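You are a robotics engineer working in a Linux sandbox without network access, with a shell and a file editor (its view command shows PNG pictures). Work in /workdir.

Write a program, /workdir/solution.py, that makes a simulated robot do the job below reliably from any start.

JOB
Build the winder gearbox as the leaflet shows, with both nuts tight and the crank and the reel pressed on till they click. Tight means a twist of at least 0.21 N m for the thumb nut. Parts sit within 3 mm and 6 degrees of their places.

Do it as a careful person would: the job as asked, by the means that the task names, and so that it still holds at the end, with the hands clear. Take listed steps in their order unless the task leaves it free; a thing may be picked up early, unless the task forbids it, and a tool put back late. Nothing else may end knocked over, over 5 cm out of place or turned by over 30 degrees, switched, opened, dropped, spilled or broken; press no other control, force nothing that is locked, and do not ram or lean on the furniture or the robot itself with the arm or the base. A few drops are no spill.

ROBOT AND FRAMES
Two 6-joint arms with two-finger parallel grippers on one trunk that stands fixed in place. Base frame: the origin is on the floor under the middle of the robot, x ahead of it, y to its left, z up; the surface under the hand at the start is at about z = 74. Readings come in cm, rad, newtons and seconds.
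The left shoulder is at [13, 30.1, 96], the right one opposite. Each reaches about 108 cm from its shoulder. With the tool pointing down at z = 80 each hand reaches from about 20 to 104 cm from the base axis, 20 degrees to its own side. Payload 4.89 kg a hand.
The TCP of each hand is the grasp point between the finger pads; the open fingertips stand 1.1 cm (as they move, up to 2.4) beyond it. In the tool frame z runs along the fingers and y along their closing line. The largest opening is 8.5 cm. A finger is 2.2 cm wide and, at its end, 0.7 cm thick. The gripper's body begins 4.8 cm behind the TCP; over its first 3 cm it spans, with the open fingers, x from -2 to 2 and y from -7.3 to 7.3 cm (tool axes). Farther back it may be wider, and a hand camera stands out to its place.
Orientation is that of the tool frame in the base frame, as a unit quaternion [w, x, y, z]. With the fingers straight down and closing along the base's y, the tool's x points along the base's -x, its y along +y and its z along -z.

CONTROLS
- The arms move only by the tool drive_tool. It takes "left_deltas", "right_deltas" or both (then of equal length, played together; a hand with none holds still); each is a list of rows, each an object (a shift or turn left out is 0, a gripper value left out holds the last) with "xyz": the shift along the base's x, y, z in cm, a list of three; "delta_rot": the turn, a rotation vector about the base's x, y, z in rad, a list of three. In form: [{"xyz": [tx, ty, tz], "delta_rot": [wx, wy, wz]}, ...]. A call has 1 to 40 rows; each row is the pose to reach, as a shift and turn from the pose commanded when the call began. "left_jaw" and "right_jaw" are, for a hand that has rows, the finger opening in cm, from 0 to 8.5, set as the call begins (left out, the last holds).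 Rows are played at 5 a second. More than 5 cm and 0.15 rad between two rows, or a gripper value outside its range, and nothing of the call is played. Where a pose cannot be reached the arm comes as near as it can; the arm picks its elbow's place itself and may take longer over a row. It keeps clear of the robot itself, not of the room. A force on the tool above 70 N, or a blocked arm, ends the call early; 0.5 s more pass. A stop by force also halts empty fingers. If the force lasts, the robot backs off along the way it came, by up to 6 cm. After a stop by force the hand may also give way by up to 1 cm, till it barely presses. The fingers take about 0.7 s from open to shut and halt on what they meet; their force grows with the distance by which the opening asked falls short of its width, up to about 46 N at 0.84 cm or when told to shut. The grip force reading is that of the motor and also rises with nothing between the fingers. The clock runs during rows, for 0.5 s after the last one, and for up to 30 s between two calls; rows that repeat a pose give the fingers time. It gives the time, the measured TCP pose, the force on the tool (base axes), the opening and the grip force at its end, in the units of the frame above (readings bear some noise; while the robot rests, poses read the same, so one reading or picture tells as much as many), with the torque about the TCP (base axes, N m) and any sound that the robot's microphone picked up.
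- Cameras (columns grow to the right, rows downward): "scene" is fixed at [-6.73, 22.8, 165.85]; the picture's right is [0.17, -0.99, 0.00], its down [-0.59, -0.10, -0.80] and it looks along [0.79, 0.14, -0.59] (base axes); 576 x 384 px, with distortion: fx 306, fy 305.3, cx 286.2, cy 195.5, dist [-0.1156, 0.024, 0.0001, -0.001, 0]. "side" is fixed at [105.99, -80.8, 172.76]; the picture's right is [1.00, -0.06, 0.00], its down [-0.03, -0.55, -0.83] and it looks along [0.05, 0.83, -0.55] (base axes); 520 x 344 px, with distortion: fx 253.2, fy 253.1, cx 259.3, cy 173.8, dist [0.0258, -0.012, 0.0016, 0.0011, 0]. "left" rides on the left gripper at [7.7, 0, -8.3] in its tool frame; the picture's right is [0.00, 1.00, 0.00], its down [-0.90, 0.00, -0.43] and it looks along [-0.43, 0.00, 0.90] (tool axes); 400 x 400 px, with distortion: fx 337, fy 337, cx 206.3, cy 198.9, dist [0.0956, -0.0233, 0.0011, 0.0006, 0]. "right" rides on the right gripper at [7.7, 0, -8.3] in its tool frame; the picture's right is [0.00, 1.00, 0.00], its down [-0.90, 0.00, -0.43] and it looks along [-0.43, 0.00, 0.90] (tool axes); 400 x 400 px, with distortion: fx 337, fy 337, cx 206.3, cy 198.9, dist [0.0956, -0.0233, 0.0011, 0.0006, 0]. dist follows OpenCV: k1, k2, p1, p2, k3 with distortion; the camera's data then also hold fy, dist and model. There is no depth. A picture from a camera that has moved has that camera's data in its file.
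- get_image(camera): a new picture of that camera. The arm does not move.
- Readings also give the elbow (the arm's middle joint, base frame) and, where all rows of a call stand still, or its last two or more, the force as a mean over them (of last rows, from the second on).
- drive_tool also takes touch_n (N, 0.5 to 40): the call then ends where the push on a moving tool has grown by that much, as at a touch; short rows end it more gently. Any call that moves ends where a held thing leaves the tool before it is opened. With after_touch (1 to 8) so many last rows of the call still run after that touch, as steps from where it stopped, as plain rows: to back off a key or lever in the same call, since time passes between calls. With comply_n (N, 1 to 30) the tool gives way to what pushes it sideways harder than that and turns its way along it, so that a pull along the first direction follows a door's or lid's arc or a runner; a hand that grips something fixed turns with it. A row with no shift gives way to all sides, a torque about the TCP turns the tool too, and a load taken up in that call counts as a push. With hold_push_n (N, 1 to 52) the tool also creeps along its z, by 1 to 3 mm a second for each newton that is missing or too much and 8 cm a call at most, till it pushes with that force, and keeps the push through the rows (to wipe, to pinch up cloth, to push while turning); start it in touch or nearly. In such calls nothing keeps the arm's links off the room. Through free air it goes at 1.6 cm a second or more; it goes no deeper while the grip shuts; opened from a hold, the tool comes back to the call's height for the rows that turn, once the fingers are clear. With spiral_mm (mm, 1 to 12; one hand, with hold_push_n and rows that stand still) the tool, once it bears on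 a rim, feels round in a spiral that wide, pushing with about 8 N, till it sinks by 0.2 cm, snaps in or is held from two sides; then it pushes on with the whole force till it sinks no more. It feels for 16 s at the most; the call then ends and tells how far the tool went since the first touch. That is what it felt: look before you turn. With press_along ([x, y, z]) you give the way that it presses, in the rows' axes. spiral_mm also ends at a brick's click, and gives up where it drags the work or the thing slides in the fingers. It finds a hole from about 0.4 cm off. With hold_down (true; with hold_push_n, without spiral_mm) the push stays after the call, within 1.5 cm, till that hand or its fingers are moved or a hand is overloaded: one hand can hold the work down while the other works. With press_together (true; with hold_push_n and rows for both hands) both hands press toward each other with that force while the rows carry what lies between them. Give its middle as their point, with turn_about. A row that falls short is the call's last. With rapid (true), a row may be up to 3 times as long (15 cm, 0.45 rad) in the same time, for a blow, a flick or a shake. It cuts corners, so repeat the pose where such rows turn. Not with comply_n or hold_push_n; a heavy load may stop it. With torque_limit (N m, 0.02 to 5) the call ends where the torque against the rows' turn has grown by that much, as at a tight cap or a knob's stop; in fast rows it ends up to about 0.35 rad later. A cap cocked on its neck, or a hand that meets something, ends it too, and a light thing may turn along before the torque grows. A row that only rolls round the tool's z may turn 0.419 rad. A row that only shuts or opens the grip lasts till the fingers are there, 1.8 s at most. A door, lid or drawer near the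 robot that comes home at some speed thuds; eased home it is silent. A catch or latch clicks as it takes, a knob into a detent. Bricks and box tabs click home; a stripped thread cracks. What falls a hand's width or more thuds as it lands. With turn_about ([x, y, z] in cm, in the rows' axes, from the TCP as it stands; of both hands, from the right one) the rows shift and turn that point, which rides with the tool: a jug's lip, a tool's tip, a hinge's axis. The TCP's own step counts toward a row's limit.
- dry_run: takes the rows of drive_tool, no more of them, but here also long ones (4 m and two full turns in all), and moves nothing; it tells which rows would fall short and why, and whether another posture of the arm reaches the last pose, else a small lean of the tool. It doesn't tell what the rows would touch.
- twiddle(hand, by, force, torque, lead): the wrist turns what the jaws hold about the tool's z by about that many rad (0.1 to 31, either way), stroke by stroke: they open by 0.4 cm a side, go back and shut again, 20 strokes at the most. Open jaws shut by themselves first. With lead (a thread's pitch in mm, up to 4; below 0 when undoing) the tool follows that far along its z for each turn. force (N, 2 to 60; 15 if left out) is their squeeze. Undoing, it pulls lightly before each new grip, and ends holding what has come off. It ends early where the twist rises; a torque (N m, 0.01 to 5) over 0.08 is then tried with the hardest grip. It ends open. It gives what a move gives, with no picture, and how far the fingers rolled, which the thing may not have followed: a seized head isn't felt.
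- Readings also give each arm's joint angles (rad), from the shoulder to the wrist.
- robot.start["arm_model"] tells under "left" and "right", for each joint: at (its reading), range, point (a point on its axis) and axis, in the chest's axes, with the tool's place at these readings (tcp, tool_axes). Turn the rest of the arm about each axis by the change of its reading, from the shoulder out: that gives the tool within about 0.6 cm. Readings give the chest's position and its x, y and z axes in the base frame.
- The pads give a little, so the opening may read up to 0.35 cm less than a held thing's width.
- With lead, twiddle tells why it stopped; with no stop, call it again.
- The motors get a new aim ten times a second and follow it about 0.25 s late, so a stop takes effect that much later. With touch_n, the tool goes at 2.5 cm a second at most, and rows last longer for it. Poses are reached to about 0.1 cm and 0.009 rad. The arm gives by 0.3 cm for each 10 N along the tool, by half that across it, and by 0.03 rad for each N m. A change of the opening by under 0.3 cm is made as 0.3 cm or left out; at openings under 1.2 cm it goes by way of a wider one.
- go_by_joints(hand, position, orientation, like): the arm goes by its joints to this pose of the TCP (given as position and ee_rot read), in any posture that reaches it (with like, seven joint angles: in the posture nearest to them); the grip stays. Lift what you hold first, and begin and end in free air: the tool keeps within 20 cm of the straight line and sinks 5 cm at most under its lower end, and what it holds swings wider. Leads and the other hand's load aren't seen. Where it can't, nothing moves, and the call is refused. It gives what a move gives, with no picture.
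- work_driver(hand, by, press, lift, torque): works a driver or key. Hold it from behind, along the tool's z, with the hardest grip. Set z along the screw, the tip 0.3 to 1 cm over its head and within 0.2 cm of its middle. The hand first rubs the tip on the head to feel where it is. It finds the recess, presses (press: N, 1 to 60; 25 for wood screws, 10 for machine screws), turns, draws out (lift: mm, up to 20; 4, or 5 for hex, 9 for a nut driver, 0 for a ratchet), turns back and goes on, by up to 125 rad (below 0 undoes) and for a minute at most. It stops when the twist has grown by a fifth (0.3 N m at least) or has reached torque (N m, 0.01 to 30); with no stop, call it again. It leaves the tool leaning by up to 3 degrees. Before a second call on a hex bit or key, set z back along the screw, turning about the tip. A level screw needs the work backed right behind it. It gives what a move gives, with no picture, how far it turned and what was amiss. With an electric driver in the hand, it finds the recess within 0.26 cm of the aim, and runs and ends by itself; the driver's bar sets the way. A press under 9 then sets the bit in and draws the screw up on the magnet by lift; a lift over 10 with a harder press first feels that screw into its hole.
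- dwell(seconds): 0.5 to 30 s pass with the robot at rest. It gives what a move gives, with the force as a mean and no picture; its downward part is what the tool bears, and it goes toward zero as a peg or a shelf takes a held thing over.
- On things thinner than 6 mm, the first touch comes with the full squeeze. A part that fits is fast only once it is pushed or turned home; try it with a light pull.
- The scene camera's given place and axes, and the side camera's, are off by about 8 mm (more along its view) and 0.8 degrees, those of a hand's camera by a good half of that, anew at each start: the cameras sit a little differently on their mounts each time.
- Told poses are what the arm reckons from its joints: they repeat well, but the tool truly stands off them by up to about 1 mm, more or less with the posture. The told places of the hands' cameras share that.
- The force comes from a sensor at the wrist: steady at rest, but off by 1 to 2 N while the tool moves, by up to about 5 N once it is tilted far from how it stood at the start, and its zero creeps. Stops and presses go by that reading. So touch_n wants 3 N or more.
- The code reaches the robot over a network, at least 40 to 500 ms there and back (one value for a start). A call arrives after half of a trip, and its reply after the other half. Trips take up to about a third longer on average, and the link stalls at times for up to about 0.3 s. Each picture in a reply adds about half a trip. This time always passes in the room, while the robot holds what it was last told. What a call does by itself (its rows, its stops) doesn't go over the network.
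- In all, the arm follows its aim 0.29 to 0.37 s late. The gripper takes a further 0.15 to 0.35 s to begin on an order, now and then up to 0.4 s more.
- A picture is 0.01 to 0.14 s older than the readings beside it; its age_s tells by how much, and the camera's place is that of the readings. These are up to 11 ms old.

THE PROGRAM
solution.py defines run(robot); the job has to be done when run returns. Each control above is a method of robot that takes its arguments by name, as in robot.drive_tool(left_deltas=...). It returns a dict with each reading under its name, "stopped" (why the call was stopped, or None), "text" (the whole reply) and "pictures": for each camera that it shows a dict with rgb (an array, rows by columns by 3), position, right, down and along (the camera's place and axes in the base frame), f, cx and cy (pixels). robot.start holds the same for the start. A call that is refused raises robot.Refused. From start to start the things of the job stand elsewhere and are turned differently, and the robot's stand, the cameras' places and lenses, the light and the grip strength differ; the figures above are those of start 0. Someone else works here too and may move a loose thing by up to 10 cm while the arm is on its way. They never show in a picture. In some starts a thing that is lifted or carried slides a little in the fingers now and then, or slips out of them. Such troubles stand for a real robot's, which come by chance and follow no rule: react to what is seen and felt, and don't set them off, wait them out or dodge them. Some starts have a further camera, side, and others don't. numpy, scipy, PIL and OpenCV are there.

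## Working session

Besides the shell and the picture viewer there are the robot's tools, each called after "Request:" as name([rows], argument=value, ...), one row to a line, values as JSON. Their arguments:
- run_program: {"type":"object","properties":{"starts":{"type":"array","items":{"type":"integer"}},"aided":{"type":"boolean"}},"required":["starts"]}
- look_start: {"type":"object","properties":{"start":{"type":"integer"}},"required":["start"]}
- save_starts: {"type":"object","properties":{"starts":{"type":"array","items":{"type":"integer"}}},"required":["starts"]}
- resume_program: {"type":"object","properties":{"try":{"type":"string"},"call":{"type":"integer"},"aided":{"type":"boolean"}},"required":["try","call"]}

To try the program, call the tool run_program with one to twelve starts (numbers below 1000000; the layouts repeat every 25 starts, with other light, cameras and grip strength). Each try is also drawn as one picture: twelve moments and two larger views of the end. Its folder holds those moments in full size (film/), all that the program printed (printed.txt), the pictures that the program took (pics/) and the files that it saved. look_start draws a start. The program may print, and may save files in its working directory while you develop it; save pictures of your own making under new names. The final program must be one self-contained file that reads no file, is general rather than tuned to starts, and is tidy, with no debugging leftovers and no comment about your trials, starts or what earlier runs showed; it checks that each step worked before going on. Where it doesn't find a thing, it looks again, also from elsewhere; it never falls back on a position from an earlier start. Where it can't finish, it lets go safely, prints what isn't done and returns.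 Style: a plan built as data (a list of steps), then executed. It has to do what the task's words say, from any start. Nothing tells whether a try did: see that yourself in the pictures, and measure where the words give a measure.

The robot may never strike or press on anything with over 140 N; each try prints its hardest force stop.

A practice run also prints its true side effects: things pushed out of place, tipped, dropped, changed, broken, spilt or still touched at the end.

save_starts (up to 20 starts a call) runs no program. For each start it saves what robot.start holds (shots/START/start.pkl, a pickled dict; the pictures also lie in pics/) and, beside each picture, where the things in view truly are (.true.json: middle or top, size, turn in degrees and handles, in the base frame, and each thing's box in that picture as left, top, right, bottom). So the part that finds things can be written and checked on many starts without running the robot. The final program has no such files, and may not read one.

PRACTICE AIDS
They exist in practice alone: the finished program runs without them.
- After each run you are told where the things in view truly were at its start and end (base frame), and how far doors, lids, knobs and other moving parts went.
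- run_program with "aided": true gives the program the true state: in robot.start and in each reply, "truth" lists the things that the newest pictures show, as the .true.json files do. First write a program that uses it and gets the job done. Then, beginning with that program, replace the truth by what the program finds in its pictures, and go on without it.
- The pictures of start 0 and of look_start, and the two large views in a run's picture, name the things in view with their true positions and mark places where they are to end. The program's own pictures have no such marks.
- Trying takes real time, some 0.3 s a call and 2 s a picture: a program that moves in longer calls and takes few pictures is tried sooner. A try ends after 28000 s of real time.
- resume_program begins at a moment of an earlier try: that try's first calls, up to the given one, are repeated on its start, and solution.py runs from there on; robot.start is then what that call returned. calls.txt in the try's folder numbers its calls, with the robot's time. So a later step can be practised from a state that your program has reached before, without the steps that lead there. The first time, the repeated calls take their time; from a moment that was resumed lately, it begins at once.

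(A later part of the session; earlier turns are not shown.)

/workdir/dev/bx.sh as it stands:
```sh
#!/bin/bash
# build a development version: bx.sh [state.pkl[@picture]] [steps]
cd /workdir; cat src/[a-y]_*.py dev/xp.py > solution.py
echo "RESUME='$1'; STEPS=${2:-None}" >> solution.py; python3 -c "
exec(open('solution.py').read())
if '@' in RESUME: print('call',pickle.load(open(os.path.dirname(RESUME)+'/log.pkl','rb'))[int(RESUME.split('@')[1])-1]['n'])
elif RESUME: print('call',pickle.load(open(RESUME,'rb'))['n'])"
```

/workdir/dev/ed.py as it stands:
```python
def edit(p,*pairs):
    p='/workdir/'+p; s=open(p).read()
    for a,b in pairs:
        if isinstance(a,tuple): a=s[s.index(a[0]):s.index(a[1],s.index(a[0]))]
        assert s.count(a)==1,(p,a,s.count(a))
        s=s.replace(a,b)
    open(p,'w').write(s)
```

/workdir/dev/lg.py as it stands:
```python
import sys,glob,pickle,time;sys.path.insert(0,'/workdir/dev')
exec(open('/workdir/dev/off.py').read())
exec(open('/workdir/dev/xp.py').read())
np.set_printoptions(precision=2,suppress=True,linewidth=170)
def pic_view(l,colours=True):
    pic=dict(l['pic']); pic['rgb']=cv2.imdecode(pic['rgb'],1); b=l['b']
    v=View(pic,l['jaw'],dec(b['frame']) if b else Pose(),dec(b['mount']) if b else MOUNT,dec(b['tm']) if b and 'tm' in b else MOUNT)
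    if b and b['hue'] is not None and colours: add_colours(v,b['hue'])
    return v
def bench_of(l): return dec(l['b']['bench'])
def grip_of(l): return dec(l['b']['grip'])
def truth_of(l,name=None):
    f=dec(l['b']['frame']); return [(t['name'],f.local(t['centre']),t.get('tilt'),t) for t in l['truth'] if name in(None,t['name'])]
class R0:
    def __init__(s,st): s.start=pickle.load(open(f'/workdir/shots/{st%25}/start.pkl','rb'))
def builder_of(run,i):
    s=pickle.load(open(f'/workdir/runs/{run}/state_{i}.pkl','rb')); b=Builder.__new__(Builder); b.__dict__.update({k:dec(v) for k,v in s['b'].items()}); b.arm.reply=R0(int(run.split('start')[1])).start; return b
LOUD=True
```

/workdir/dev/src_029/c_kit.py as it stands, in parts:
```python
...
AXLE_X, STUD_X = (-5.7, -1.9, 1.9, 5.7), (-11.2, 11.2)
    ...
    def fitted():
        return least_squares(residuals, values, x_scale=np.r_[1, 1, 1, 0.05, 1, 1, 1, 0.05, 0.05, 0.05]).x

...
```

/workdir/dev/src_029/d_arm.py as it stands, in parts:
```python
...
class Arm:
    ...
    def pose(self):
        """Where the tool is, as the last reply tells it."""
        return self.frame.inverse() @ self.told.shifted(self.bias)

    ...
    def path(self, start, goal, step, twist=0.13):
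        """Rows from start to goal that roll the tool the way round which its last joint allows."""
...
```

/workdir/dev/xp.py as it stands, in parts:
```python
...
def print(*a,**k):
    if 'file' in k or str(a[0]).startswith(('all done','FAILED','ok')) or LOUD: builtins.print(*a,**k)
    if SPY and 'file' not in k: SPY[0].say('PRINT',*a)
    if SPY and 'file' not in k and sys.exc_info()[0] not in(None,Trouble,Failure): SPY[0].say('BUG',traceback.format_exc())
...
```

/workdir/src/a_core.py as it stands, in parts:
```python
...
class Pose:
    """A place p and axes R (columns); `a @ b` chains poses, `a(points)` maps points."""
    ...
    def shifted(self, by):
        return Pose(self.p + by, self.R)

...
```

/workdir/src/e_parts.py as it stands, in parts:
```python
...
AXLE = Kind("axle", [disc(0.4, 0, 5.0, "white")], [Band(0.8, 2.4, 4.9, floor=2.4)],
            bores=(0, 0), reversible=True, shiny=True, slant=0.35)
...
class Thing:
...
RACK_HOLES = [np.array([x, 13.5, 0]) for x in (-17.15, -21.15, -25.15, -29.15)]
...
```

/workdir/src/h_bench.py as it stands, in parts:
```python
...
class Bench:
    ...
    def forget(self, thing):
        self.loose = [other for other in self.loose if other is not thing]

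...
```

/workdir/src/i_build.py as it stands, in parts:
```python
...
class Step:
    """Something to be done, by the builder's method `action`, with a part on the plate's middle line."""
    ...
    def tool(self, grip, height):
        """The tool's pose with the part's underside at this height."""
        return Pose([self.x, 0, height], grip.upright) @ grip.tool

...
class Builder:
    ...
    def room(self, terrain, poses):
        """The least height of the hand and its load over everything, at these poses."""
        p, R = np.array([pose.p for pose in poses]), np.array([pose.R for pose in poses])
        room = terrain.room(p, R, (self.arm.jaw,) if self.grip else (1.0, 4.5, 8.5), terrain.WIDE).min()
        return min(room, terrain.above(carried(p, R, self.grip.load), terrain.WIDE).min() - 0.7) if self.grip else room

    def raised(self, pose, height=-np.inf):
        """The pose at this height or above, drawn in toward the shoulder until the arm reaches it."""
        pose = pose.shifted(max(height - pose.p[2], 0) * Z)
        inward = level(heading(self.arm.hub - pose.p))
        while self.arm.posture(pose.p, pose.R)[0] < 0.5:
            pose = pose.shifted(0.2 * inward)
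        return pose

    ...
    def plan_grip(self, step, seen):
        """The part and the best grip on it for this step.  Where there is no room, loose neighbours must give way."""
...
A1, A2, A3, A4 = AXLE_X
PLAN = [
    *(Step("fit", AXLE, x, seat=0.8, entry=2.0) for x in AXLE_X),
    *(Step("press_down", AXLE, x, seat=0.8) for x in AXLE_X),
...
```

Request:
resume_program(try="029_start168", call=153, aided=true)

```text
start 168: the program ran to its end; ended at 446 s after 78 calls; force stops 0; side effects: none; picture: runs/033_start168/film.png
truly, at the start (base frame, cm): steel axle middle [102.7, 40.4, 77.5], turned -135.0 degrees; steel axle middle [97.0, 34.8, 77.5], turned -135.0 degrees; steel axle middle [94.2, 32.0, 77.5], turned -135.0 degrees; crank gear middle [89.2, 40.1, 77.5], turned 141.0 degrees; short spacer middle [56.9, 13.9, 75.5], turned -50.0 degrees; long spacer middle [51.3, 6.0, 76.0], turned 116.0 degrees; double gear middle [69.1, 39.0, 76.0], turned 51.0 degrees; double gear middle [97.7, 49.7, 76.0], turned 178.0 degrees; reel gear middle [84.8, 52.8, 76.5], turned -46.0 degrees; short spacer middle [81.2, 26.3, 75.5], turned 157.0 degrees; metal pillar middle [61.9, 34.4, 75.5], turned -152.0 degrees; metal pillar middle [62.2, 16.8, 76.5], turned -116.0 degrees; acrylic cover middle [81.0, 20.9, 76.5], turned -135.0 degrees; thumb nut middle [49.4, 23.3, 74.8], turned 22.0 degrees; thumb nut middle [42.4, 9.4, 75.4], turned -44.0 degrees; crank middle [47.2, 17.7, 75.8], turned -60.0 degrees
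truly, at the end (base frame, cm): steel axle middle [68.4, 25.3, 78.3], turned 121.0 degrees; steel axle middle [71.1, 28.0, 78.3], turned -90.0 degrees; steel axle middle [73.8, 30.7, 78.3], turned -90.0 degrees; steel axle middle [76.5, 33.4, 78.3], turned -90.0 degrees; crank gear middle [89.2, 40.1, 77.5], turned 141.0 degrees; short spacer middle [56.9, 13.9, 75.5], turned -51.0 degrees; long spacer middle [51.3, 6.0, 76.0], turned 116.0 degrees; double gear middle [69.1, 39.0, 76.0], turned 51.0 degrees; reel gear middle [84.8, 52.8, 76.5], turned -46.0 degrees; short spacer middle [81.8, 25.7, 75.5], turned 153.0 degrees; metal pillar middle [61.9, 34.4, 75.5], turned -152.0 degrees; metal pillar middle [62.2, 16.8, 76.5], turned -116.0 degrees; acrylic cover middle [81.6, 20.3, 76.5], turned -134.0 degrees; thumb nut middle [49.4, 23.3, 74.8], turned 22.0 degrees; thumb nut middle [42.4, 9.4, 75.4], turned -44.0 degrees; crank middle [47.2, 17.7, 75.7], turned -59.0 degrees
all done 446
```

```bash
cd /workdir; cut -c1-220 runs/033_start168/trace.txt
```

```text
[155 t288 p1] STEP 3 fit the axle at x = +5.7 cm
[159 t293 p3]   inspect axle [-1.85  8.08  0.4 ] T90 s0.77 -> axle [-1.83  8.08  0.4 ] T90 s0.78 truth-est [-0.04 -0.26 -0.11] T90
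[163 t305 p4] PRINT fit the axle at x = +5.7 cm: the fingers did not get down to the axle
[163 t305 p4]   RECOVER [0.67 8.15 4.29] F[-0.9 -1.1  2.8] w1.68 | stopped in row 6 (left hand): the force on the tool changed by as much as was asked
[168 t313 p5]   look_round axle [-1.83  8.08  0.4 ] T90 s0.66 -> axle [-1.89  8.07  0.4 ] T90 s0.86 truth-est [ 0.02 -0.25 -0.11] T90
[172 t322 p7]   inspect axle [-1.89  8.07  0.4 ] T90 s0.86 -> axle [-1.84  8.07  0.4 ] T90 s0.76 truth-est [-0.03 -0.25 -0.11] T90
[176 t334 p8] PRINT fit the axle at x = +5.7 cm: the fingers did not get down to the axle
[176 t334 p8]   RECOVER [0.62 8.25 4.35] F[-1.3  0.5  2.5] w1.72 | stopped in row 6 (left hand): the force on the tool changed by as much as was asked
[181 t342 p9]   look_round axle [-1.84  8.07  0.4 ] T90 s0.66 -> axle [-1.82  8.08  0.4 ] T90 s0.82 truth-est [-0.05 -0.26 -0.11] T90
[185 t350 p11]   inspect axle [-1.82  8.08  0.4 ] T90 s0.82 -> axle [-1.85  8.07  0.4 ] T90 s0.76 truth-est [-0.02 -0.26 -0.11] T90
[189 t364 p12] PRINT fit the axle at x = +5.7 cm: the fingers did not get down to the axle
[189 t364 p12]   RECOVER [-0.65  8.03  3.63] F[-0.4  0.4  1.8] w1.40 | stopped in row 7 (left hand): the force on the tool changed by as much as was asked
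[194 t373 p13]   look_round axle [-1.85  8.07  0.4 ] T90 s0.66 -> axle [-1.89  8.09  0.4 ] T90 s0.86 truth-est [-0.05 -0.2  -0.11] T90
[198 t382 p15]   inspect axle [-1.89  8.09  0.4 ] T90 s0.86 -> axle [-1.95  8.08  0.4 ] T90 s0.79 truth-est [ 0.01 -0.19 -0.11] T90
[204 t400 p16]   picked w0.75 pitch60 rest0 true0 rough0 open1.0 tip[-0.19  0.03  3.81]
[214 t420 p18]   inspect axle [19.97  9.01  2.63] T0 s1.00 -> axle [19.98  8.85  2.5 ] T0 s0.70 truth-est [ 0.   -0.1  -0.11] T0
[220 t429 p19]   picked w0.75 pitch0 rest0 true1 rough0 open1.9 tip[0.07 0.04 2.63]
[223 t433 p20]   held truth-est [-0.07 -0.09 -0.12] T1
[225 t436 p20]   down? h-seat 1.01 xy [ 0.06 -0.02] F[-0.3 -0.3 -0.3] w0.75 | stopped in row 6 (left hand): the force on the tool changed by a
[226 t440 p20]   ! drive_tool the left tool went since the first touch: [-0.03, -0.01, -1.01] stopped in row 3 (left hand): it sank and bears again, or is held from two sides
[226 t440 p20]   push 15 4 [ 5.8  -0.1   0.78] the left tool went since the first touch: [-0.03, -0.01, -1.01] stopped in row 3 (left hand): it sank and bears again, or is held from two sides | after [-0.9 -0.1  0.9] [5.
[226 t440 p20]   down? h-seat -0.02 xy [ 0.1 -0.1] F[-0.9 -0.1  0.9] w0.75 | the left tool went since the first touch: [-0.03, -0.01, -1.01] 
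[230 t444 p21]   left truth-est [ 0.   -0.17 -0.11] T0
[231 t446 p21] PRINT all done 446
```

```bash
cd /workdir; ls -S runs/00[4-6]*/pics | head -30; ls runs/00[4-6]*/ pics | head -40
```

```text
runs/004_start0/pics:
000_scene.png
000_side.png
000_left.png
000_right.png
002_right.png
000_side.json
002_right.json
000_scene.json
000_right.json
000_left.json

runs/005_start0/pics:
000_scene.png
000_side.png
000_left.png
005_left.png
025_left.png
007_left.png
021_left.png
018_left.png
023_left.png
014_left.png
016_left.png
027_left.png
009_left.png
030_left.png
043_left.png
012_left.png
034_left.png
pics:

runs/004_start0/:
calls.txt
film
film.png
log.pkl
pics
printed.txt
solution.py

runs/005_start0/:
calls.txt
film
film.png
log.pkl
pics
printed.txt
solution.py

runs/006_start1/:
calls.txt
film
film.png
log.pkl
pics
printed.txt
solution.py

runs/006_start2/:
calls.txt
film
film.png
log.pkl
pics
printed.txt
solution.py
```

```bash
cd /workdir; python3 - <<'E'
exec(open('dev/ed.py').read())
edit('src/i_build.py',('''    *(Step("fit", AXLE, x, seat=0.8, entry=2.0) for x in AXLE_X),''','''    *(Step("fit", AXLE, x, seat=0.8, entry=2.0) for x in (A4, A3, A2, A1)),'''))
E
python3 - <<'E'
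exec(open('/workdir/dev/lg.py').read())
# travel heights of the axle's foot for both orders
b=builder_of('029_start150',0)
for order in ((0,1,2,3),(3,2,1,0)):
    b=builder_of('029_start150',0); out=[]
    for i,h in zip(order,RACK_HOLES):
        step=Step('fit',AXLE,AXLE_X[i],0.8,2.0); seen=next(t for t in b.bench.loose if t.kind is AXLE and np.allclose(t.pose.p,h))
        th,g=b.plan_grip(step,seen); b.bench.forget(seen); b.grip=g; b.arm.reply=dict(b.arm.reply,left_gripper_width=0.8)
        terrain=b.bench.terrain(); start=(th.pose@g.tool).shifted(1.5*Z); goal=step.tool(g,3.8)
        for height in np.arange(min(start.p[2],goal.p[2]),36,1.0):
            a,c=b.raised(start,height),b.raised(goal,height)
            if b.room(terrain,[a]+b.arm.path(a,c,1.0))>1: break
        out.append(round(height-g.tool.p[2],1)); b.bench.fitted.append(Thing(AXLE,Pose([step.x,0,0.8]))); b.grip=None
    print(order,out)
E
```

```text
(0, 1, 2, 3) [np.float64(4.5), np.float64(4.5), np.float64(8.5), np.float64(8.5)]
(3, 2, 1, 0) [np.float64(4.5), np.float64(4.5), np.float64(4.5), np.float64(5.5)]
```

```bash
cd /workdir; bash dev/bx.sh; echo "DROPS=8" >> solution.py; python3 -m pyflakes solution.py 2>&1 | head -5; cp -r src dev/src_034
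```

```text
python3.13: No module named pyflakes
```

Request:
run_program(starts=[175,177,178,180,183,185,187,193,194,196,197,199], aided=true)

```text
start 175: the program ran to its end; ended at 1649 s after 724 calls; force stops 0; side effects: none; picture: runs/034_start175/film.png
truly, at the start (base frame, cm): crank gear middle [81.2, 56.6, 77.5], turned 162.0 degrees; short spacer middle [57.5, 10.5, 75.5], turned -35.0 degrees; long spacer middle [64.8, 16.8, 76.0], turned 104.0 degrees; double gear middle [87.9, 47.6, 76.0], turned -70.0 degrees; double gear middle [100.2, 58.7, 75.7], turned -79.0 degrees; reel gear middle [73.3, 51.1, 76.5], turned -157.0 degrees; short spacer middle [55.2, 8.6, 75.5], turned -20.0 degrees; metal pillar middle [60.7, 15.7, 76.5], turned -59.0 degrees; metal pillar middle [54.2, 4.9, 75.5], turned 18.0 degrees; acrylic cover middle [81.0, 27.9, 76.5], turned -135.0 degrees; thumb nut middle [52.9, 32.2, 75.2], turned 38.0 degrees; thumb nut middle [54.5, 20.6, 75.7], turned 120.0 degrees; crank middle [45.3, 22.0, 75.9], turned 105.0 degrees; take-up reel middle [89.2, 25.8, 75.8], turned 49.0 degrees; address label middle [52.5, -3.7, 81.5], turned -135.0 degrees; label feeder middle [55.9, -7.1, 77.7], turned -135.0 degrees
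truly, at the end (base frame, cm): steel axle middle [73.8, 37.8, 78.3], turned 60.0 degrees; steel axle middle [71.1, 35.1, 78.3], turned -105.0 degrees; crank gear middle [76.5, 40.5, 79.5], turned 40.0 degrees; long spacer middle [68.5, 32.4, 78.0], turned 7.0 degrees; double gear middle [73.8, 37.8, 78.0], turned -42.0 degrees; double gear middle [71.1, 35.1, 79.0], turned -55.0 degrees; reel gear middle [68.5, 32.4, 80.5], turned -135.0 degrees; metal pillar middle [80.4, 44.4, 78.5], turned 0.0 degrees; acrylic cover middle [72.5, 36.5, 80.4], turned -135.0 degrees; thumb nut middle [80.4, 44.4, 81.4], turned 134.0 degrees; thumb nut middle [64.5, 28.5, 81.4], turned 176.0 degrees; crank middle [75.6, 39.5, 82.6], turned -134.0 degrees; take-up reel middle [68.5, 32.4, 82.2], turned 96.0 degrees; gearbox base middle [72.5, 36.4, 78.6], turned -135.0 degrees; gearbox kit board middle [75.3, 33.6, 75.1], turned -135.0 degrees; address label middle [52.5, -3.7, 81.5], turned -135.0 degrees
all done 1649

start 177: the program ran to its end; ended at 1989 s after 867 calls; force stops 0; side effects: none; picture: runs/034_start177/film.png
truly, at the start (base frame, cm): steel axle middle [97.2, -44.0, 77.5], turned -180.0 degrees; steel axle middle [93.2, -44.0, 77.5], turned -180.0 degrees; steel axle middle [89.2, -44.0, 77.5], turned -180.0 degrees; crank gear middle [93.4, -18.3, 76.9], turned -54.0 degrees; short spacer middle [55.7, -21.4, 75.5], turned 14.0 degrees; long spacer middle [73.0, -19.7, 75.0], turned 173.0 degrees; double gear middle [84.6, -21.4, 76.0], turned 8.0 degrees; double gear middle [102.6, -20.8, 76.0], turned -86.0 degrees; reel gear middle [104.9, -27.8, 76.5], turned -12.0 degrees; short spacer middle [42.9, -19.1, 74.5],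 turned 31.0 degrees; metal pillar middle [38.8, -25.4, 76.5], turned 35.0 degrees; metal pillar middle [45.6, -38.9, 76.5], turned 60.0 degrees; acrylic cover middle [72.0, -42.5, 76.5], turned -180.0 degrees; thumb nut middle [37.3, -29.9, 75.3], turned 52.0 degrees; thumb nut middle [53.4, -38.8, 75.7], turned -53.0 degrees; crank middle [48.0, -26.8, 75.9], turned 68.0 degrees
truly, at the end (base frame, cm): steel axle middle [73.9, -30.5, 78.3], turned -165.0 degrees; steel axle middle [70.2, -30.5, 78.3], turned -165.0 degrees; crank gear middle [77.8, -30.5, 79.5], turned -47.0 degrees; short spacer middle [70.2, -30.5, 77.5], turned -65.0 degrees; long spacer middle [66.4, -30.4, 78.0], turned 79.0 degrees; double gear middle [73.9, -30.4, 78.0], turned -5.0 degrees; double gear middle [70.2, -30.5, 79.0], turned -84.0 degrees; reel gear middle [66.4, -30.5, 80.5], turned 3.0 degrees; short spacer middle [73.9, -30.4, 79.5], turned -75.0 degrees; metal pillar middle [60.8, -30.4, 78.5], turned 171.0 degrees; acrylic cover middle [72.0, -30.5, 80.4], turned 180.0 degrees; thumb nut middle [83.3, -30.5, 81.4], turned -128.0 degrees; thumb nut middle [60.9, -30.4, 81.4], turned 135.0 degrees; crank middle [76.4, -30.5, 82.6], turned -178.0 degrees; take-up reel middle [66.4, -30.5, 82.2], turned -147.0 degrees; gearbox base middle [72.1, -30.5, 78.6], turned 180.0 degrees
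all done 1989

start 178: the program ran to its end; ended at 443 s after 184 calls; force stops 0; side effects: none; picture: runs/034_start178/film.png
truly, at the start (base frame, cm): crank gear middle [83.7, 40.7, 77.5], turned -77.0 degrees; long spacer middle [55.4, 28.8, 74.7], turned 43.0 degrees; double gear middle [90.5, 38.5, 76.0], turned 40.0 degrees; double gear middle [98.0, 53.6, 75.7], turned -42.0 degrees; reel gear middle [85.3, 58.7, 76.2], turned -2.0 degrees; short spacer middle [67.3, 34.4, 75.5], turned 17.0 degrees; metal pillar middle [53.3, 6.6, 76.5], turned 8.0 degrees; metal pillar middle [44.2, 6.1, 74.9], turned 132.0 degrees; acrylic cover middle [81.0, 20.9, 76.5], turned -135.0 degrees; thumb nut middle [59.3, 31.4, 75.2], turned -179.0 degrees; thumb nut middle [72.1, 38.5, 75.7], turned 10.0 degrees; crank middle [53.1, -2.3, 75.0], turned 10.0 degrees; take-up reel middle [70.9, 3.3, 76.1], turned 90.0 degrees; address label middle [52.5, -10.8, 81.5], turned -135.0 degrees; label feeder middle [55.9, -14.2, 77.7], turned -135.0 degrees; gearbox base middle [72.5, 29.3, 78.6], turned -135.0 degrees
truly, at the end (base frame, cm): steel axle middle [83.6, 27.9, 75.4], turned 135.0 degrees; steel axle middle [88.2, 34.9, 75.4], turned 108.0 degrees; crank gear middle [83.7, 40.7, 77.5], turned -77.0 degrees; double gear middle [90.5, 38.5, 76.0], turned 40.0 degrees; double gear middle [98.0, 53.6, 75.7], turned -42.0 degrees; reel gear middle [85.3, 58.7, 76.2], turned -2.0 degrees; metal pillar middle [53.3, 6.6, 76.5], turned 8.0 degrees; metal pillar middle [44.2, 6.1, 74.9], turned 132.0 degrees; acrylic cover middle [80.7, 21.1, 76.5], turned -136.0 degrees; thumb nut middle [59.3, 31.4, 75.2], turned -179.0 degrees;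 thumb nut middle [72.1, 38.5, 75.7], turned 10.0 degrees; crank middle [53.1, -2.3, 75.0], turned 10.0 degrees; take-up reel middle [70.9, 3.3, 76.1], turned 90.0 degrees; gearbox base middle [72.5, 29.3, 78.6], turned -135.0 degrees; gearbox kit board middle [75.3, 26.5, 75.1], turned -135.0 degrees; gearbox leaflet middle [93.5, 2.9, 87.3], turned -133.0 degrees
FAILED at 1    raise Failure("too many attempts have failed")
<run_path>.Failure: too many attempts have failed

start 180: the program ran to its end; ended at 1647 s after 733 calls; force stops 0; side effects: none; picture: runs/034_start180/film.png
truly, at the start (base frame, cm): steel axle middle [97.0, 34.8, 77.5], turned -135.0 degrees; steel axle middle [94.2, 32.0, 77.5], turned -135.0 degrees; crank gear middle [93.2, 59.9, 76.9], turned 3.0 degrees; short spacer middle [54.6, 3.3, 75.5], turned 97.0 degrees; long spacer middle [46.2, 6.4, 75.0], turned 34.0 degrees; double gear middle [72.7, 45.2, 75.7], turned -173.0 degrees; double gear middle [99.8, 48.1, 76.0], turned 124.0 degrees; reel gear middle [80.1, 52.7, 76.3], turned 38.0 degrees; short spacer middle [44.2, 9.8, 75.5], turned -163.0 degrees; metal pillar middle [57.3, 30.2, 75.5], turned 81.0 degrees; metal pillar middle [61.1, 10.3, 76.5], turned 56.0 degrees; acrylic cover middle [81.0, 20.9, 76.5], turned -135.0 degrees; thumb nut middle [47.0, 19.5, 75.0], turned -73.0 degrees; thumb nut middle [52.0, 6.2, 75.7], turned -126.0 degrees; crank middle [56.5, 15.0, 75.9], turned -121.0 degrees; take-up reel middle [71.1, 0.6, 75.8], turned -5.0 degrees
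truly, at the end (base frame, cm): steel axle middle [73.8, 30.7, 78.3], turned -90.0 degrees; steel axle middle [71.1, 28.0, 78.3], turned -66.0 degrees; double gear middle [73.8, 30.8, 78.0], turned -109.0 degrees; double gear middle [71.1, 28.0, 79.0], turned 152.0 degrees; metal pillar middle [64.5, 21.5, 78.5], turned -96.0 degrees; acrylic cover middle [72.4, 29.4, 80.4], turned -135.0 degrees; thumb nut middle [80.4, 37.3, 81.4], turned -15.0 degrees; thumb nut middle [64.5, 21.5, 81.4], turned -60.0 degrees; crank middle [75.5, 32.4, 82.6], turned -136.0 degrees; take-up reel middle [68.4, 25.4, 82.2], turned 63.0 degrees; gearbox base middle [72.4, 29.4, 78.6], turned -135.0 degrees; gearbox kit board middle [75.3, 26.5, 75.1], turned -135.0 degrees; address label middle [52.5, -10.8, 81.5], turned -135.0 degrees; label feeder middle [55.9, -14.2, 77.7], turned -135.0 degrees; gearbox leaflet middle [96.2, 2.8, 87.3], turned -137.0 degrees
all done 1648

start 183: the program ran to its end; ended at 410 s after 158 calls; force stops 0; side effects: none; picture: runs/034_start183/film.png
truly, at the start (base frame, cm): steel axle middle [106.2, 36.9, 77.5], turned -135.0 degrees; steel axle middle [103.4, 34.1, 77.5], turned -135.0 degrees; steel axle middle [100.6, 31.3, 77.5], turned -135.0 degrees; steel axle middle [97.7, 28.4, 77.5], turned -135.0 degrees; crank gear middle [91.0, 46.3, 77.5], turned 156.0 degrees; short spacer middle [57.3, 0.1, 75.5], turned -128.0 degrees; long spacer middle [67.3, 28.8, 76.0], turned 138.0 degrees; double gear middle [93.3, 36.1, 76.0], turned -135.0 degrees; double gear middle [92.1, 56.7, 75.9], turned -110.0 degrees; reel gear middle [76.2, 38.8, 76.5], turned 57.0 degrees; short spacer middle [54.0, 8.7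, 75.5], turned -156.0 degrees; metal pillar middle [47.9, 11.2, 76.5], turned 8.0 degrees; metal pillar middle [57.8, 23.6, 75.5], turned 144.0 degrees; acrylic cover middle [84.5, 17.3, 76.5], turned -135.0 degrees; thumb nut middle [55.8, 17.2, 75.7], turned 146.0 degrees; thumb nut middle [66.7, 12.4, 75.7], turned 139.0 degrees
truly, at the end (base frame, cm): steel axle middle [105.1, 36.7, 78.7], turned -133.0 degrees; steel axle middle [77.4, 27.1, 78.3], turned -90.0 degrees; steel axle middle [74.7, 24.5, 78.3], turned -90.0 degrees; steel axle middle [72.0, 21.8, 78.3], turned -90.0 degrees; crank gear middle [91.0, 46.3, 77.5], turned 156.0 degrees; short spacer middle [57.3, 0.1, 75.5], turned -128.0 degrees; long spacer middle [67.3, 28.8, 76.0], turned 139.0 degrees; double gear middle [93.3, 36.1, 76.0], turned -135.0 degrees; double gear middle [92.1, 56.7, 75.8], turned -110.0 degrees; reel gear middle [76.2, 38.8, 76.5], turned 57.0 degrees; short spacer middle [54.0, 8.7, 75.5], turned -156.0 degrees; metal pillar middle [47.9, 11.2, 76.5], turned 8.0 degrees; metal pillar middle [57.8, 23.6, 75.5], turned 144.0 degrees; acrylic cover middle [84.5, 17.3, 76.5], turned -135.0 degrees; thumb nut middle [55.8, 17.2, 75.7], turned 146.0 degrees; thumb nut middle [66.7, 12.4, 75.7], turned 139.0 degrees
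FAILED at 3 n find
    raise Failure(f"no {kind.name} is to be seen")
<run_path>.Failure: no axle is to be seen

start 185: the program ran to its end; ended at 1546 s after 683 calls; force stops 0; side effects: none; picture: runs/034_start185/film.png
truly, at the start (base frame, cm): steel axle middle [102.7, 40.4, 77.5], turned -135.0 degrees; steel axle middle [99.8, 37.6, 77.5], turned -135.0 degrees; steel axle middle [97.0, 34.8, 77.5], turned -135.0 degrees; steel axle middle [94.2, 32.0, 77.5], turned -135.0 degrees; crank gear middle [89.2, 49.3, 77.5], turned 113.0 degrees; short spacer middle [68.3, 32.8, 75.5], turned -45.0 degrees; long spacer middle [46.2, 5.1, 74.7], turned -45.0 degrees; double gear middle [94.3, 58.1, 75.6], turned 93.0 degrees; double gear middle [100.2, 51.8, 75.6], turned 159.0 degrees; reel gear middle [70.4, 43.8, 76.2], turned 83.0 degrees; short spacer middle [50.9, 20.6, 75.5], turned 35.0 degrees; metal pillar middle [64.5, 10.6, 76.5], turned -67.0 degrees; metal pillar middle [60.6, 27.8, 76.5], turned 34.0 degrees; acrylic cover middle [81.0, 20.9, 76.5], turned -135.0 degrees; thumb nut middle [51.3, 1.5, 75.3], turned -10.0 degrees; thumb nut middle [63.7, 33.7, 75.7], turned 57.0 degrees
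truly, at the end (base frame, cm): steel axle middle [73.8, 30.7, 78.3], turned -89.0 degrees; steel axle middle [71.1, 28.0, 78.3], turned -90.0 degrees; crank gear middle [76.5, 33.4, 79.5], turned 125.0 degrees; double gear middle [73.8, 30.7, 78.0], turned 134.0 degrees; double gear middle [71.1, 28.0, 79.0], turned -129.0 degrees; metal pillar middle [64.6, 21.3, 78.5], turned -9.0 degrees; acrylic cover middle [72.5, 29.4, 80.4], turned -135.0 degrees; thumb nut middle [64.6, 21.4, 81.4], turned 65.0 degrees; thumb nut middle [80.4, 37.3, 81.4], turned 96.0 degrees; crank middle [75.6, 32.4, 82.6], turned -135.0 degrees; take-up reel middle [68.5, 25.3, 82.2], turned -137.0 degrees; gearbox base middle [72.5, 29.3, 78.6], turned -135.0 degrees; gearbox kit board middle [75.3, 26.5, 75.1], turned -135.0 degrees; address label middle [52.5, -10.8, 81.5], turned -135.0 degrees; label feeder middle [55.9, -14.2, 77.7], turned -135.0 degrees; gearbox leaflet middle [104.1, 9.1, 87.3], turned -142.0 degrees
all done 1546

start 187: the program ran to its end; ended at 1811 s after 731 calls; force stops 0; side effects: none; picture: runs/034_start187/film.png
truly, at the start (base frame, cm): steel axle middle [101.2, -44.0, 77.5], turned -180.0 degrees; steel axle middle [97.2, -44.0, 77.5], turned -180.0 degrees; steel axle middle [93.2, -44.0, 77.5], turned -180.0 degrees; steel axle middle [89.2, -44.0, 77.5], turned -180.0 degrees; crank gear middle [89.6, -23.6, 77.5], turned -84.0 degrees; short spacer middle [52.3, -25.4, 75.5], turned 39.0 degrees; long spacer middle [49.6, -32.4, 76.0], turned 61.0 degrees; double gear middle [90.5, -31.6, 76.0], turned -52.0 degrees; double gear middle [76.2, -22.0, 76.0], turned 1.0 degrees; reel gear middle [99.6, -20.8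, 76.5], turned -22.0 degrees; short spacer middle [60.3, -38.2, 75.5], turned 19.0 degrees; metal pillar middle [65.7, -23.4, 76.5], turned 107.0 degrees; metal pillar middle [55.2, -17.6, 74.9], turned 0.0 degrees; acrylic cover middle [72.0, -42.5, 76.5], turned -180.0 degrees; thumb nut middle [44.0, -31.3, 75.7], turned 93.0 degrees; thumb nut middle [43.4, -24.7, 75.7], turned 81.0 degrees
truly, at the end (base frame, cm): steel axle middle [73.9, -30.4, 78.3], turned 172.0 degrees; steel axle middle [70.1, -30.5, 78.3], turned -165.0 degrees; crank gear middle [77.8, -30.5, 79.5], turned -99.0 degrees; short spacer middle [73.9, -30.5, 79.5], turned 35.0 degrees; long spacer middle [66.4, -30.5, 78.0], turned -85.0 degrees; double gear middle [70.1, -30.5, 79.0], turned -67.0 degrees; double gear middle [73.9, -30.5, 78.0], turned 14.0 degrees; reel gear middle [66.4, -30.5, 80.5], turned -35.0 degrees; metal pillar middle [83.3, -30.4, 78.5], turned 8.0 degrees; metal pillar middle [60.8, -30.5, 78.5], turned 33.0 degrees; acrylic cover middle [72.0, -30.5, 80.4], turned 0.0 degrees; thumb nut middle [83.2, -30.4, 81.4], turned 89.0 degrees; thumb nut middle [60.8, -30.5, 81.4], turned 67.0 degrees; crank middle [76.4, -30.4, 82.6], turned 180.0 degrees; take-up reel middle [66.4, -30.5, 82.2], turned -57.0 degrees; gearbox base middle [72.0, -30.5, 78.6], turned -180.0 degrees
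all done 1811

start 193: the program ran to its end; ended at 1365 s after 664 calls; force stops 0; side effects: gb pillar0 on the floor; picture: runs/034_start193/film.png
truly, at the start (base frame, cm): crank gear middle [89.2, 40.1, 77.5], turned 141.0 degrees; short spacer middle [56.9, 13.9, 75.5], turned -51.0 degrees; long spacer middle [51.3, 6.0, 76.0], turned 116.0 degrees; double gear middle [69.1, 39.0, 76.0], turned 51.0 degrees; double gear middle [97.7, 49.7, 76.0], turned 178.0 degrees; reel gear middle [84.8, 52.8, 76.5], turned -46.0 degrees; short spacer middle [81.2, 26.3, 75.5], turned 157.0 degrees; metal pillar middle [61.9, 34.4, 75.5], turned -152.0 degrees; metal pillar middle [62.2, 16.8, 76.5], turned -116.0 degrees; acrylic cover middle [81.0, 20.9, 76.5], turned -135.0 degrees; thumb nut middle [49.4, 23.3, 74.8], turned 22.0 degrees; thumb nut middle [42.4, 9.4, 75.4], turned -44.0 degrees; crank middle [47.2, 17.7, 75.8], turned -60.0 degrees; take-up reel middle [81.0, 4.8, 75.1], turned 109.0 degrees; address label middle [52.5, -10.8, 81.5], turned -135.0 degrees; label feeder middle [55.9, -14.2, 77.7], turned -135.0 degrees
truly, at the end (base frame, cm): crank gear middle [76.5, 33.4, 79.5], turned -75.0 degrees; short spacer middle [73.8, 30.7, 79.5], turned 14.0 degrees; long spacer middle [68.5, 25.3, 78.0], turned -172.0 degrees; double gear middle [73.8, 30.7, 78.0], turned 99.0 degrees; double gear middle [71.2, 28.0, 79.0], turned -133.0 degrees; reel gear middle [68.4, 25.3, 80.5], turned -34.0 degrees; metal pillar middle [62.6, 34.5, 1.5], turned -158.0 degrees; metal pillar middle [80.4, 37.2, 78.5], turned -82.0 degrees; acrylic cover middle [81.0, 20.9, 76.5], turned -135.0 degrees; thumb nut middle [49.4,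 23.3, 74.8], turned 22.0 degrees; thumb nut middle [42.4, 9.4, 75.4], turned -44.0 degrees; crank middle [47.1, 17.8, 75.7], turned -57.0 degrees; take-up reel middle [81.0, 4.8, 75.1], turned 109.0 degrees; gearbox base middle [72.5, 29.3, 78.6], turned -135.0 degrees; gearbox kit board middle [75.3, 26.5, 75.1], turned -135.0 degrees; gearbox leaflet middle [102.1, 2.5, 87.3], turned -136.0 degrees
FAILED at 16 find
    raise Failure(f"no {kind.name} is to be seen")
<run_path>.Failure: no pillar is to be seen

start 194: the program ran to its end; ended at 715 s after 316 calls; force stops 0; side effects: none; picture: runs/034_start194/film.png
truly, at the start (base frame, cm): crank gear middle [64.4, 38.5, 76.9], turned -44.0 degrees; short spacer middle [56.2, 7.7, 75.5], turned 177.0 degrees; long spacer middle [54.4, 26.6, 75.0], turned -167.0 degrees; double gear middle [90.8, 47.7, 76.0], turned -139.0 degrees; double gear middle [81.8, 54.2, 75.7], turned 54.0 degrees; reel gear middle [93.0, 63.0, 76.5], turned 143.0 degrees; short spacer middle [58.6, 5.6, 75.5], turned -25.0 degrees; metal pillar middle [67.7, 33.4, 76.5], turned -157.0 degrees; metal pillar middle [54.4, 17.4, 76.5], turned 89.0 degrees; acrylic cover middle [84.5, 24.4, 76.5], turned -135.0 degrees; thumb nut middle [49.4, 8.6, 74.8], turned -170.0 degrees; thumb nut middle [62.0, 29.2, 75.7], turned 139.0 degrees; crank middle [56.5, 22.3, 75.9], turned -122.0 degrees; take-up reel middle [75.0, 0.9, 75.1], turned -5.0 degrees; address label middle [56.1, -7.3, 81.5], turned -135.0 degrees; label feeder middle [59.5, -10.7, 77.7], turned -135.0 degrees
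truly, at the end (base frame, cm): steel axle middle [77.3, 34.2, 78.3], turned -90.0 degrees; steel axle middle [74.6, 31.5, 78.3], turned -90.0 degrees; steel axle middle [72.0, 28.8, 78.3], turned -90.0 degrees; crank gear middle [80.1, 36.9, 79.5], turned 0.0 degrees; short spacer middle [74.6, 31.5, 77.5], turned -150.0 degrees; long spacer middle [67.5, 31.1, 75.7], turned -131.0 degrees; double gear middle [90.8, 47.7, 76.0], turned -139.0 degrees; double gear middle [81.8, 54.2, 75.7], turned 54.0 degrees; reel gear middle [93.0, 63.0, 76.5], turned 143.0 degrees; metal pillar middle [67.7, 33.4, 76.5], turned -159.0 degrees; metal pillar middle [54.5, 17.4, 76.5], turned 89.0 degrees; acrylic cover middle [84.5, 24.4, 76.5], turned -135.0 degrees; thumb nut middle [49.4, 8.6, 74.8], turned -170.0 degrees; thumb nut middle [61.9, 29.3, 75.7], turned 139.0 degrees; crank middle [56.5, 22.3, 75.9], turned -122.0 degrees; take-up reel middle [75.0, 0.9, 75.1], turned -5.0 degrees
FAILED at 10    raise Failure("too many attempts have failed")
<run_path>.Failure: too many attempts have failed

start 196: the program ran to its end; ended at 2086 s after 904 calls; force stops 0; side effects: none; picture: runs/034_start196/film.png
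truly, at the start (base frame, cm): steel axle middle [96.3, 48.2, 77.5], turned -135.0 degrees; steel axle middle [93.5, 45.4, 77.5], turned -135.0 degrees; crank gear middle [97.5, 67.0, 75.2], turned -56.0 degrees; short spacer middle [38.8, 20.9, 74.7], turned -44.0 degrees; long spacer middle [46.3, 33.4, 75.0], turned -119.0 degrees; double gear middle [76.7, 61.4, 76.0], turned -132.0 degrees; double gear middle [89.7, 49.6, 76.0], turned 42.0 degrees; reel gear middle [64.8, 47.6, 76.5], turned 107.0 degrees; short spacer middle [50.6, 17.4, 75.5], turned 89.0 degrees; metal pillar middle [48.8, 8.1, 74.9], turned -46.0 degrees; metal pillar middle [41.8, 16.2, 74.9], turned -45.0 degrees; acrylic cover middle [77.4, 31.5, 76.5], turned -135.0 degrees; thumb nut middle [51.0, 35.6, 75.7], turned 83.0 degrees; thumb nut middle [43.0, 29.6, 75.0], turned -34.0 degrees; crank middle [50.0, 24.7, 75.9], turned 81.0 degrees; take-up reel middle [72.7, 13.6, 75.1], turned 81.0 degrees
truly, at the end (base frame, cm): steel axle middle [70.3, 41.3, 78.3], turned -107.0 degrees; steel axle middle [67.6, 38.6, 78.3], turned -90.0 degrees; crank gear middle [72.9, 44.0, 79.5], turned -67.0 degrees; double gear middle [67.6, 38.6, 79.0], turned -106.0 degrees; double gear middle [70.3, 41.3, 78.0], turned -54.0 degrees; metal pillar middle [60.9, 32.1, 78.5], turned 76.0 degrees; metal pillar middle [76.8, 47.9, 78.5], turned -22.0 degrees; acrylic cover middle [68.9, 40.0, 80.4], turned -135.0 degrees; thumb nut middle [61.0, 32.1, 81.4], turned 39.0 degrees; thumb nut middle [76.8, 47.9, 81.4], turned 21.0 degrees; crank middle [71.9, 43.1, 82.6], turned -137.0 degrees; take-up reel middle [64.9, 36.0, 82.2], turned 127.0 degrees; gearbox base middle [68.9, 40.0, 78.6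], turned -135.0 degrees; gearbox kit board middle [71.8, 37.1, 75.1], turned -135.0 degrees; gearbox leaflet middle [89.4, 8.8, 87.3], turned -135.0 degrees; address label middle [49.0, -0.2, 81.5], turned -135.0 degrees
all done 2086

start 197: the program ran to its end; ended at 1786 s after 825 calls; force stops 0; side effects: none; picture: runs/034_start197/film.png
truly, at the start (base frame, cm): steel axle middle [97.0, 34.8, 77.5], turned -135.0 degrees; steel axle middle [94.2, 32.0, 77.5], turned -135.0 degrees; crank gear middle [93.3, 39.8, 77.5], turned 110.0 degrees; long spacer middle [67.8, 15.1, 76.0], turned 121.0 degrees; double gear middle [69.2, 38.6, 76.0], turned 128.0 degrees; double gear middle [97.7, 51.8, 76.0], turned -138.0 degrees; reel gear middle [89.8, 58.8, 76.5], turned -173.0 degrees; metal pillar middle [53.4, 28.6, 74.9], turned 44.0 degrees; metal pillar middle [45.6, 20.6, 74.9], turned -138.0 degrees; acrylic cover middle [81.0, 20.9, 76.5], turned -135.0 degrees; thumb nut middle [64.0, 33.3, 75.7], turned 121.0 degrees; thumb nut middle [44.4, 14.6, 75.7], turned 116.0 degrees; crank middle [54.9, 6.8, 75.9], turned 161.0 degrees; take-up reel middle [71.7, 0.9, 75.7], turned -15.0 degrees; address label middle [52.5, -10.8, 81.5], turned -135.0 degrees; label feeder middle [55.9, -14.2, 77.7], turned -135.0 degrees
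truly, at the end (base frame, cm): steel axle middle [73.8, 30.7, 78.3], turned 45.0 degrees; steel axle middle [71.1, 28.0, 78.3], turned -90.0 degrees; double gear middle [73.9, 30.7, 78.0], turned 166.0 degrees; double gear middle [71.1, 28.0, 79.0], turned 47.0 degrees; metal pillar middle [64.5, 21.5, 78.5], turned 65.0 degrees; acrylic cover middle [72.5, 29.3, 80.4], turned -135.0 degrees; thumb nut middle [80.4, 37.3, 81.4], turned 160.0 degrees; thumb nut middle [64.5, 21.5, 81.4], turned 179.0 degrees; crank middle [75.5, 32.4, 82.6], turned -136.0 degrees; take-up reel middle [68.5, 25.3, 82.2], turned 56.0 degrees; gearbox base middle [72.5, 29.4, 78.6], turned -135.0 degrees; gearbox kit board middle [75.3, 26.5, 75.1], turned -135.0 degrees; gearbox leaflet middle [100.8, 11.4, 87.3], turned -140.0 degrees; address label middle [52.5, -10.8, 81.5], turned -135.0 degrees; label feeder middle [55.9, -14.2, 77.7], turned -135.0 degrees
all done 1786

start 199: the program ran to its end; ended at 612 s after 262 calls; force stops 0; side effects: none; picture: runs/034_start199/film.png
truly, at the start (base frame, cm): steel axle middle [93.2, -44.0, 77.5], turned -180.0 degrees; steel axle middle [89.2, -44.0, 77.5], turned -180.0 degrees; crank gear middle [84.5, -23.8, 77.5], turned 4.0 degrees; long spacer middle [39.1, -25.4, 76.0], turned 162.0 degrees; double gear middle [91.7, -21.1, 76.0], turned 90.0 degrees; double gear middle [94.6, -33.3, 76.0], turned -90.0 degrees; reel gear middle [101.9, -22.4, 76.5], turned -82.0 degrees; metal pillar middle [35.5, -33.4, 74.9], turned -90.0 degrees; metal pillar middle [39.4, -21.0, 76.5], turned -179.0 degrees; acrylic cover middle [72.0, -42.5, 76.5], turned -180.0 degrees; thumb nut middle [50.1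, -19.6, 75.2], turned -73.0 degrees; thumb nut middle [56.6, -32.1, 75.7], turned 98.0 degrees; crank middle [44.2, -24.0, 75.9], turned -76.0 degrees; take-up reel middle [66.1, -50.2, 75.7], turned 107.0 degrees; gearbox leaflet middle [75.3, -70.8, 87.3], turned -180.0 degrees; address label middle [29.5, -44.8, 81.5], turned -180.0 degrees
truly, at the end (base frame, cm): steel axle middle [73.9, -30.5, 78.3], turned 131.0 degrees; steel axle middle [70.1, -30.5, 78.3], turned -165.0 degrees; crank gear middle [77.9, -29.9, 82.8], turned 2.0 degrees; short spacer middle [83.6, -38.0, 75.5], turned -142.0 degrees; long spacer middle [39.1, -25.4, 76.0], turned 162.0 degrees; double gear middle [91.7, -21.1, 76.0], turned 90.0 degrees; double gear middle [94.8, -33.1, 76.0], turned -90.0 degrees; reel gear middle [101.9, -22.4, 76.5], turned -82.0 degrees; metal pillar middle [35.5, -33.4, 74.9], turned -90.0 degrees; metal pillar middle [39.4, -21.0, 76.5], turned -179.0 degrees; acrylic cover middle [72.0, -42.5, 76.5], turned -180.0 degrees; thumb nut middle [50.1, -19.6, 75.2], turned -73.0 degrees; thumb nut middle [56.6, -32.1, 75.7], turned 98.0 degrees; crank middle [44.2, -24.0, 75.9], turned -76.0 degrees; take-up reel middle [66.1, -50.2, 75.7], turned 107.0 degrees; gearbox base middle [72.0, -30.5, 78.6], turned -180.0 degrees
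FAILED at 8 
    raise Failure(f"no {kind.name} is to be seen")
<run_path>.Failure: no crank gear is to be seen
```

```bash
cd /workdir; for r in runs/034_*; do echo "$r drops $(grep -c INJECT $r/trace.txt) real $(grep -c 'PRINT.*held thing left' $r/trace.txt) prints $(grep -c PRINT $r/trace.txt) bugs $(grep -c BUG $r/trace.txt)"; done; grep -h "PRINT" runs/034_*/trace.txt | grep -v "injected" | sed 's/^[^ ]* [^ ]* [^ ]* PRINT //; s/ at x = [-+0-9.]* cm//; s/to [0-9.]* cm/to N/' | sort | uniq -c | sort -rn | cut -c1-150
```

```text
runs/034_start175 drops 8 real 8 prints 10 bugs 0
runs/034_start177 drops 6 real 6 prints 8 bugs 0
runs/034_start178 drops 2 real 2 prints 12 bugs 0
runs/034_start180 drops 7 real 7 prints 8 bugs 0
runs/034_start183 drops 1 real 1 prints 2 bugs 0
runs/034_start185 drops 6 real 7 prints 8 bugs 0
runs/034_start187 drops 5 real 5 prints 6 bugs 0
runs/034_start193 drops 6 real 9 prints 11 bugs 0
runs/034_start194 drops 2 real 2 prints 12 bugs 0
runs/034_start196 drops 8 real 8 prints 10 bugs 0
runs/034_start197 drops 7 real 9 prints 13 bugs 0
runs/034_start199 drops 2 real 2 prints 4 bugs 0
      9 fit the long spacer: the fingers did not get down to the long spacer
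      7 fit the axle: the fingers did not get down to the axle
      3 fit the pillar: the pillar has slid in the fingers
      3 fit the axle: the axle is no longer where it was
      2 fit the axle: the fingers closed to N, which is not the axle
      1 screw on the thumb nut: the thumb nut has slid in the fingers
      1 fit the short spacer: the short spacer does not go down onto its seat
      1 fit the double gear: a move was cut short (stopped in row 8 (left hand): the held thing left the tool)
      1 fit the double gear: a move was cut short (stopped in row 3 (left hand): the held thing left the tool)
      1 fit the double gear: a move was cut short (stopped in row 13 (left hand): the held thing left the tool)
      1 fit the axle: a move was cut short (stopped in row 6 (left hand): the held thing left the tool)
      1 fit the axle: a move was cut short (stopped in row 12 (left hand): the held thing left the tool)
      1 fit the axle: a move was cut short (stopped in row 1 (left hand): the held thing left the tool)
      1 all done 2086
      1 all done 1989
      1 all done 1811
      1 all done 1786
      1 all done 1649
      1 all done 1648
      1 all done 1546
      1 FAILED at 8 
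      1 FAILED at 3 n find
      1 FAILED at 16 find
      1 FAILED at 10    raise Failure("too many attempts have failed")
      1 FAILED at 1    raise Failure("too many attempts have failed")
```

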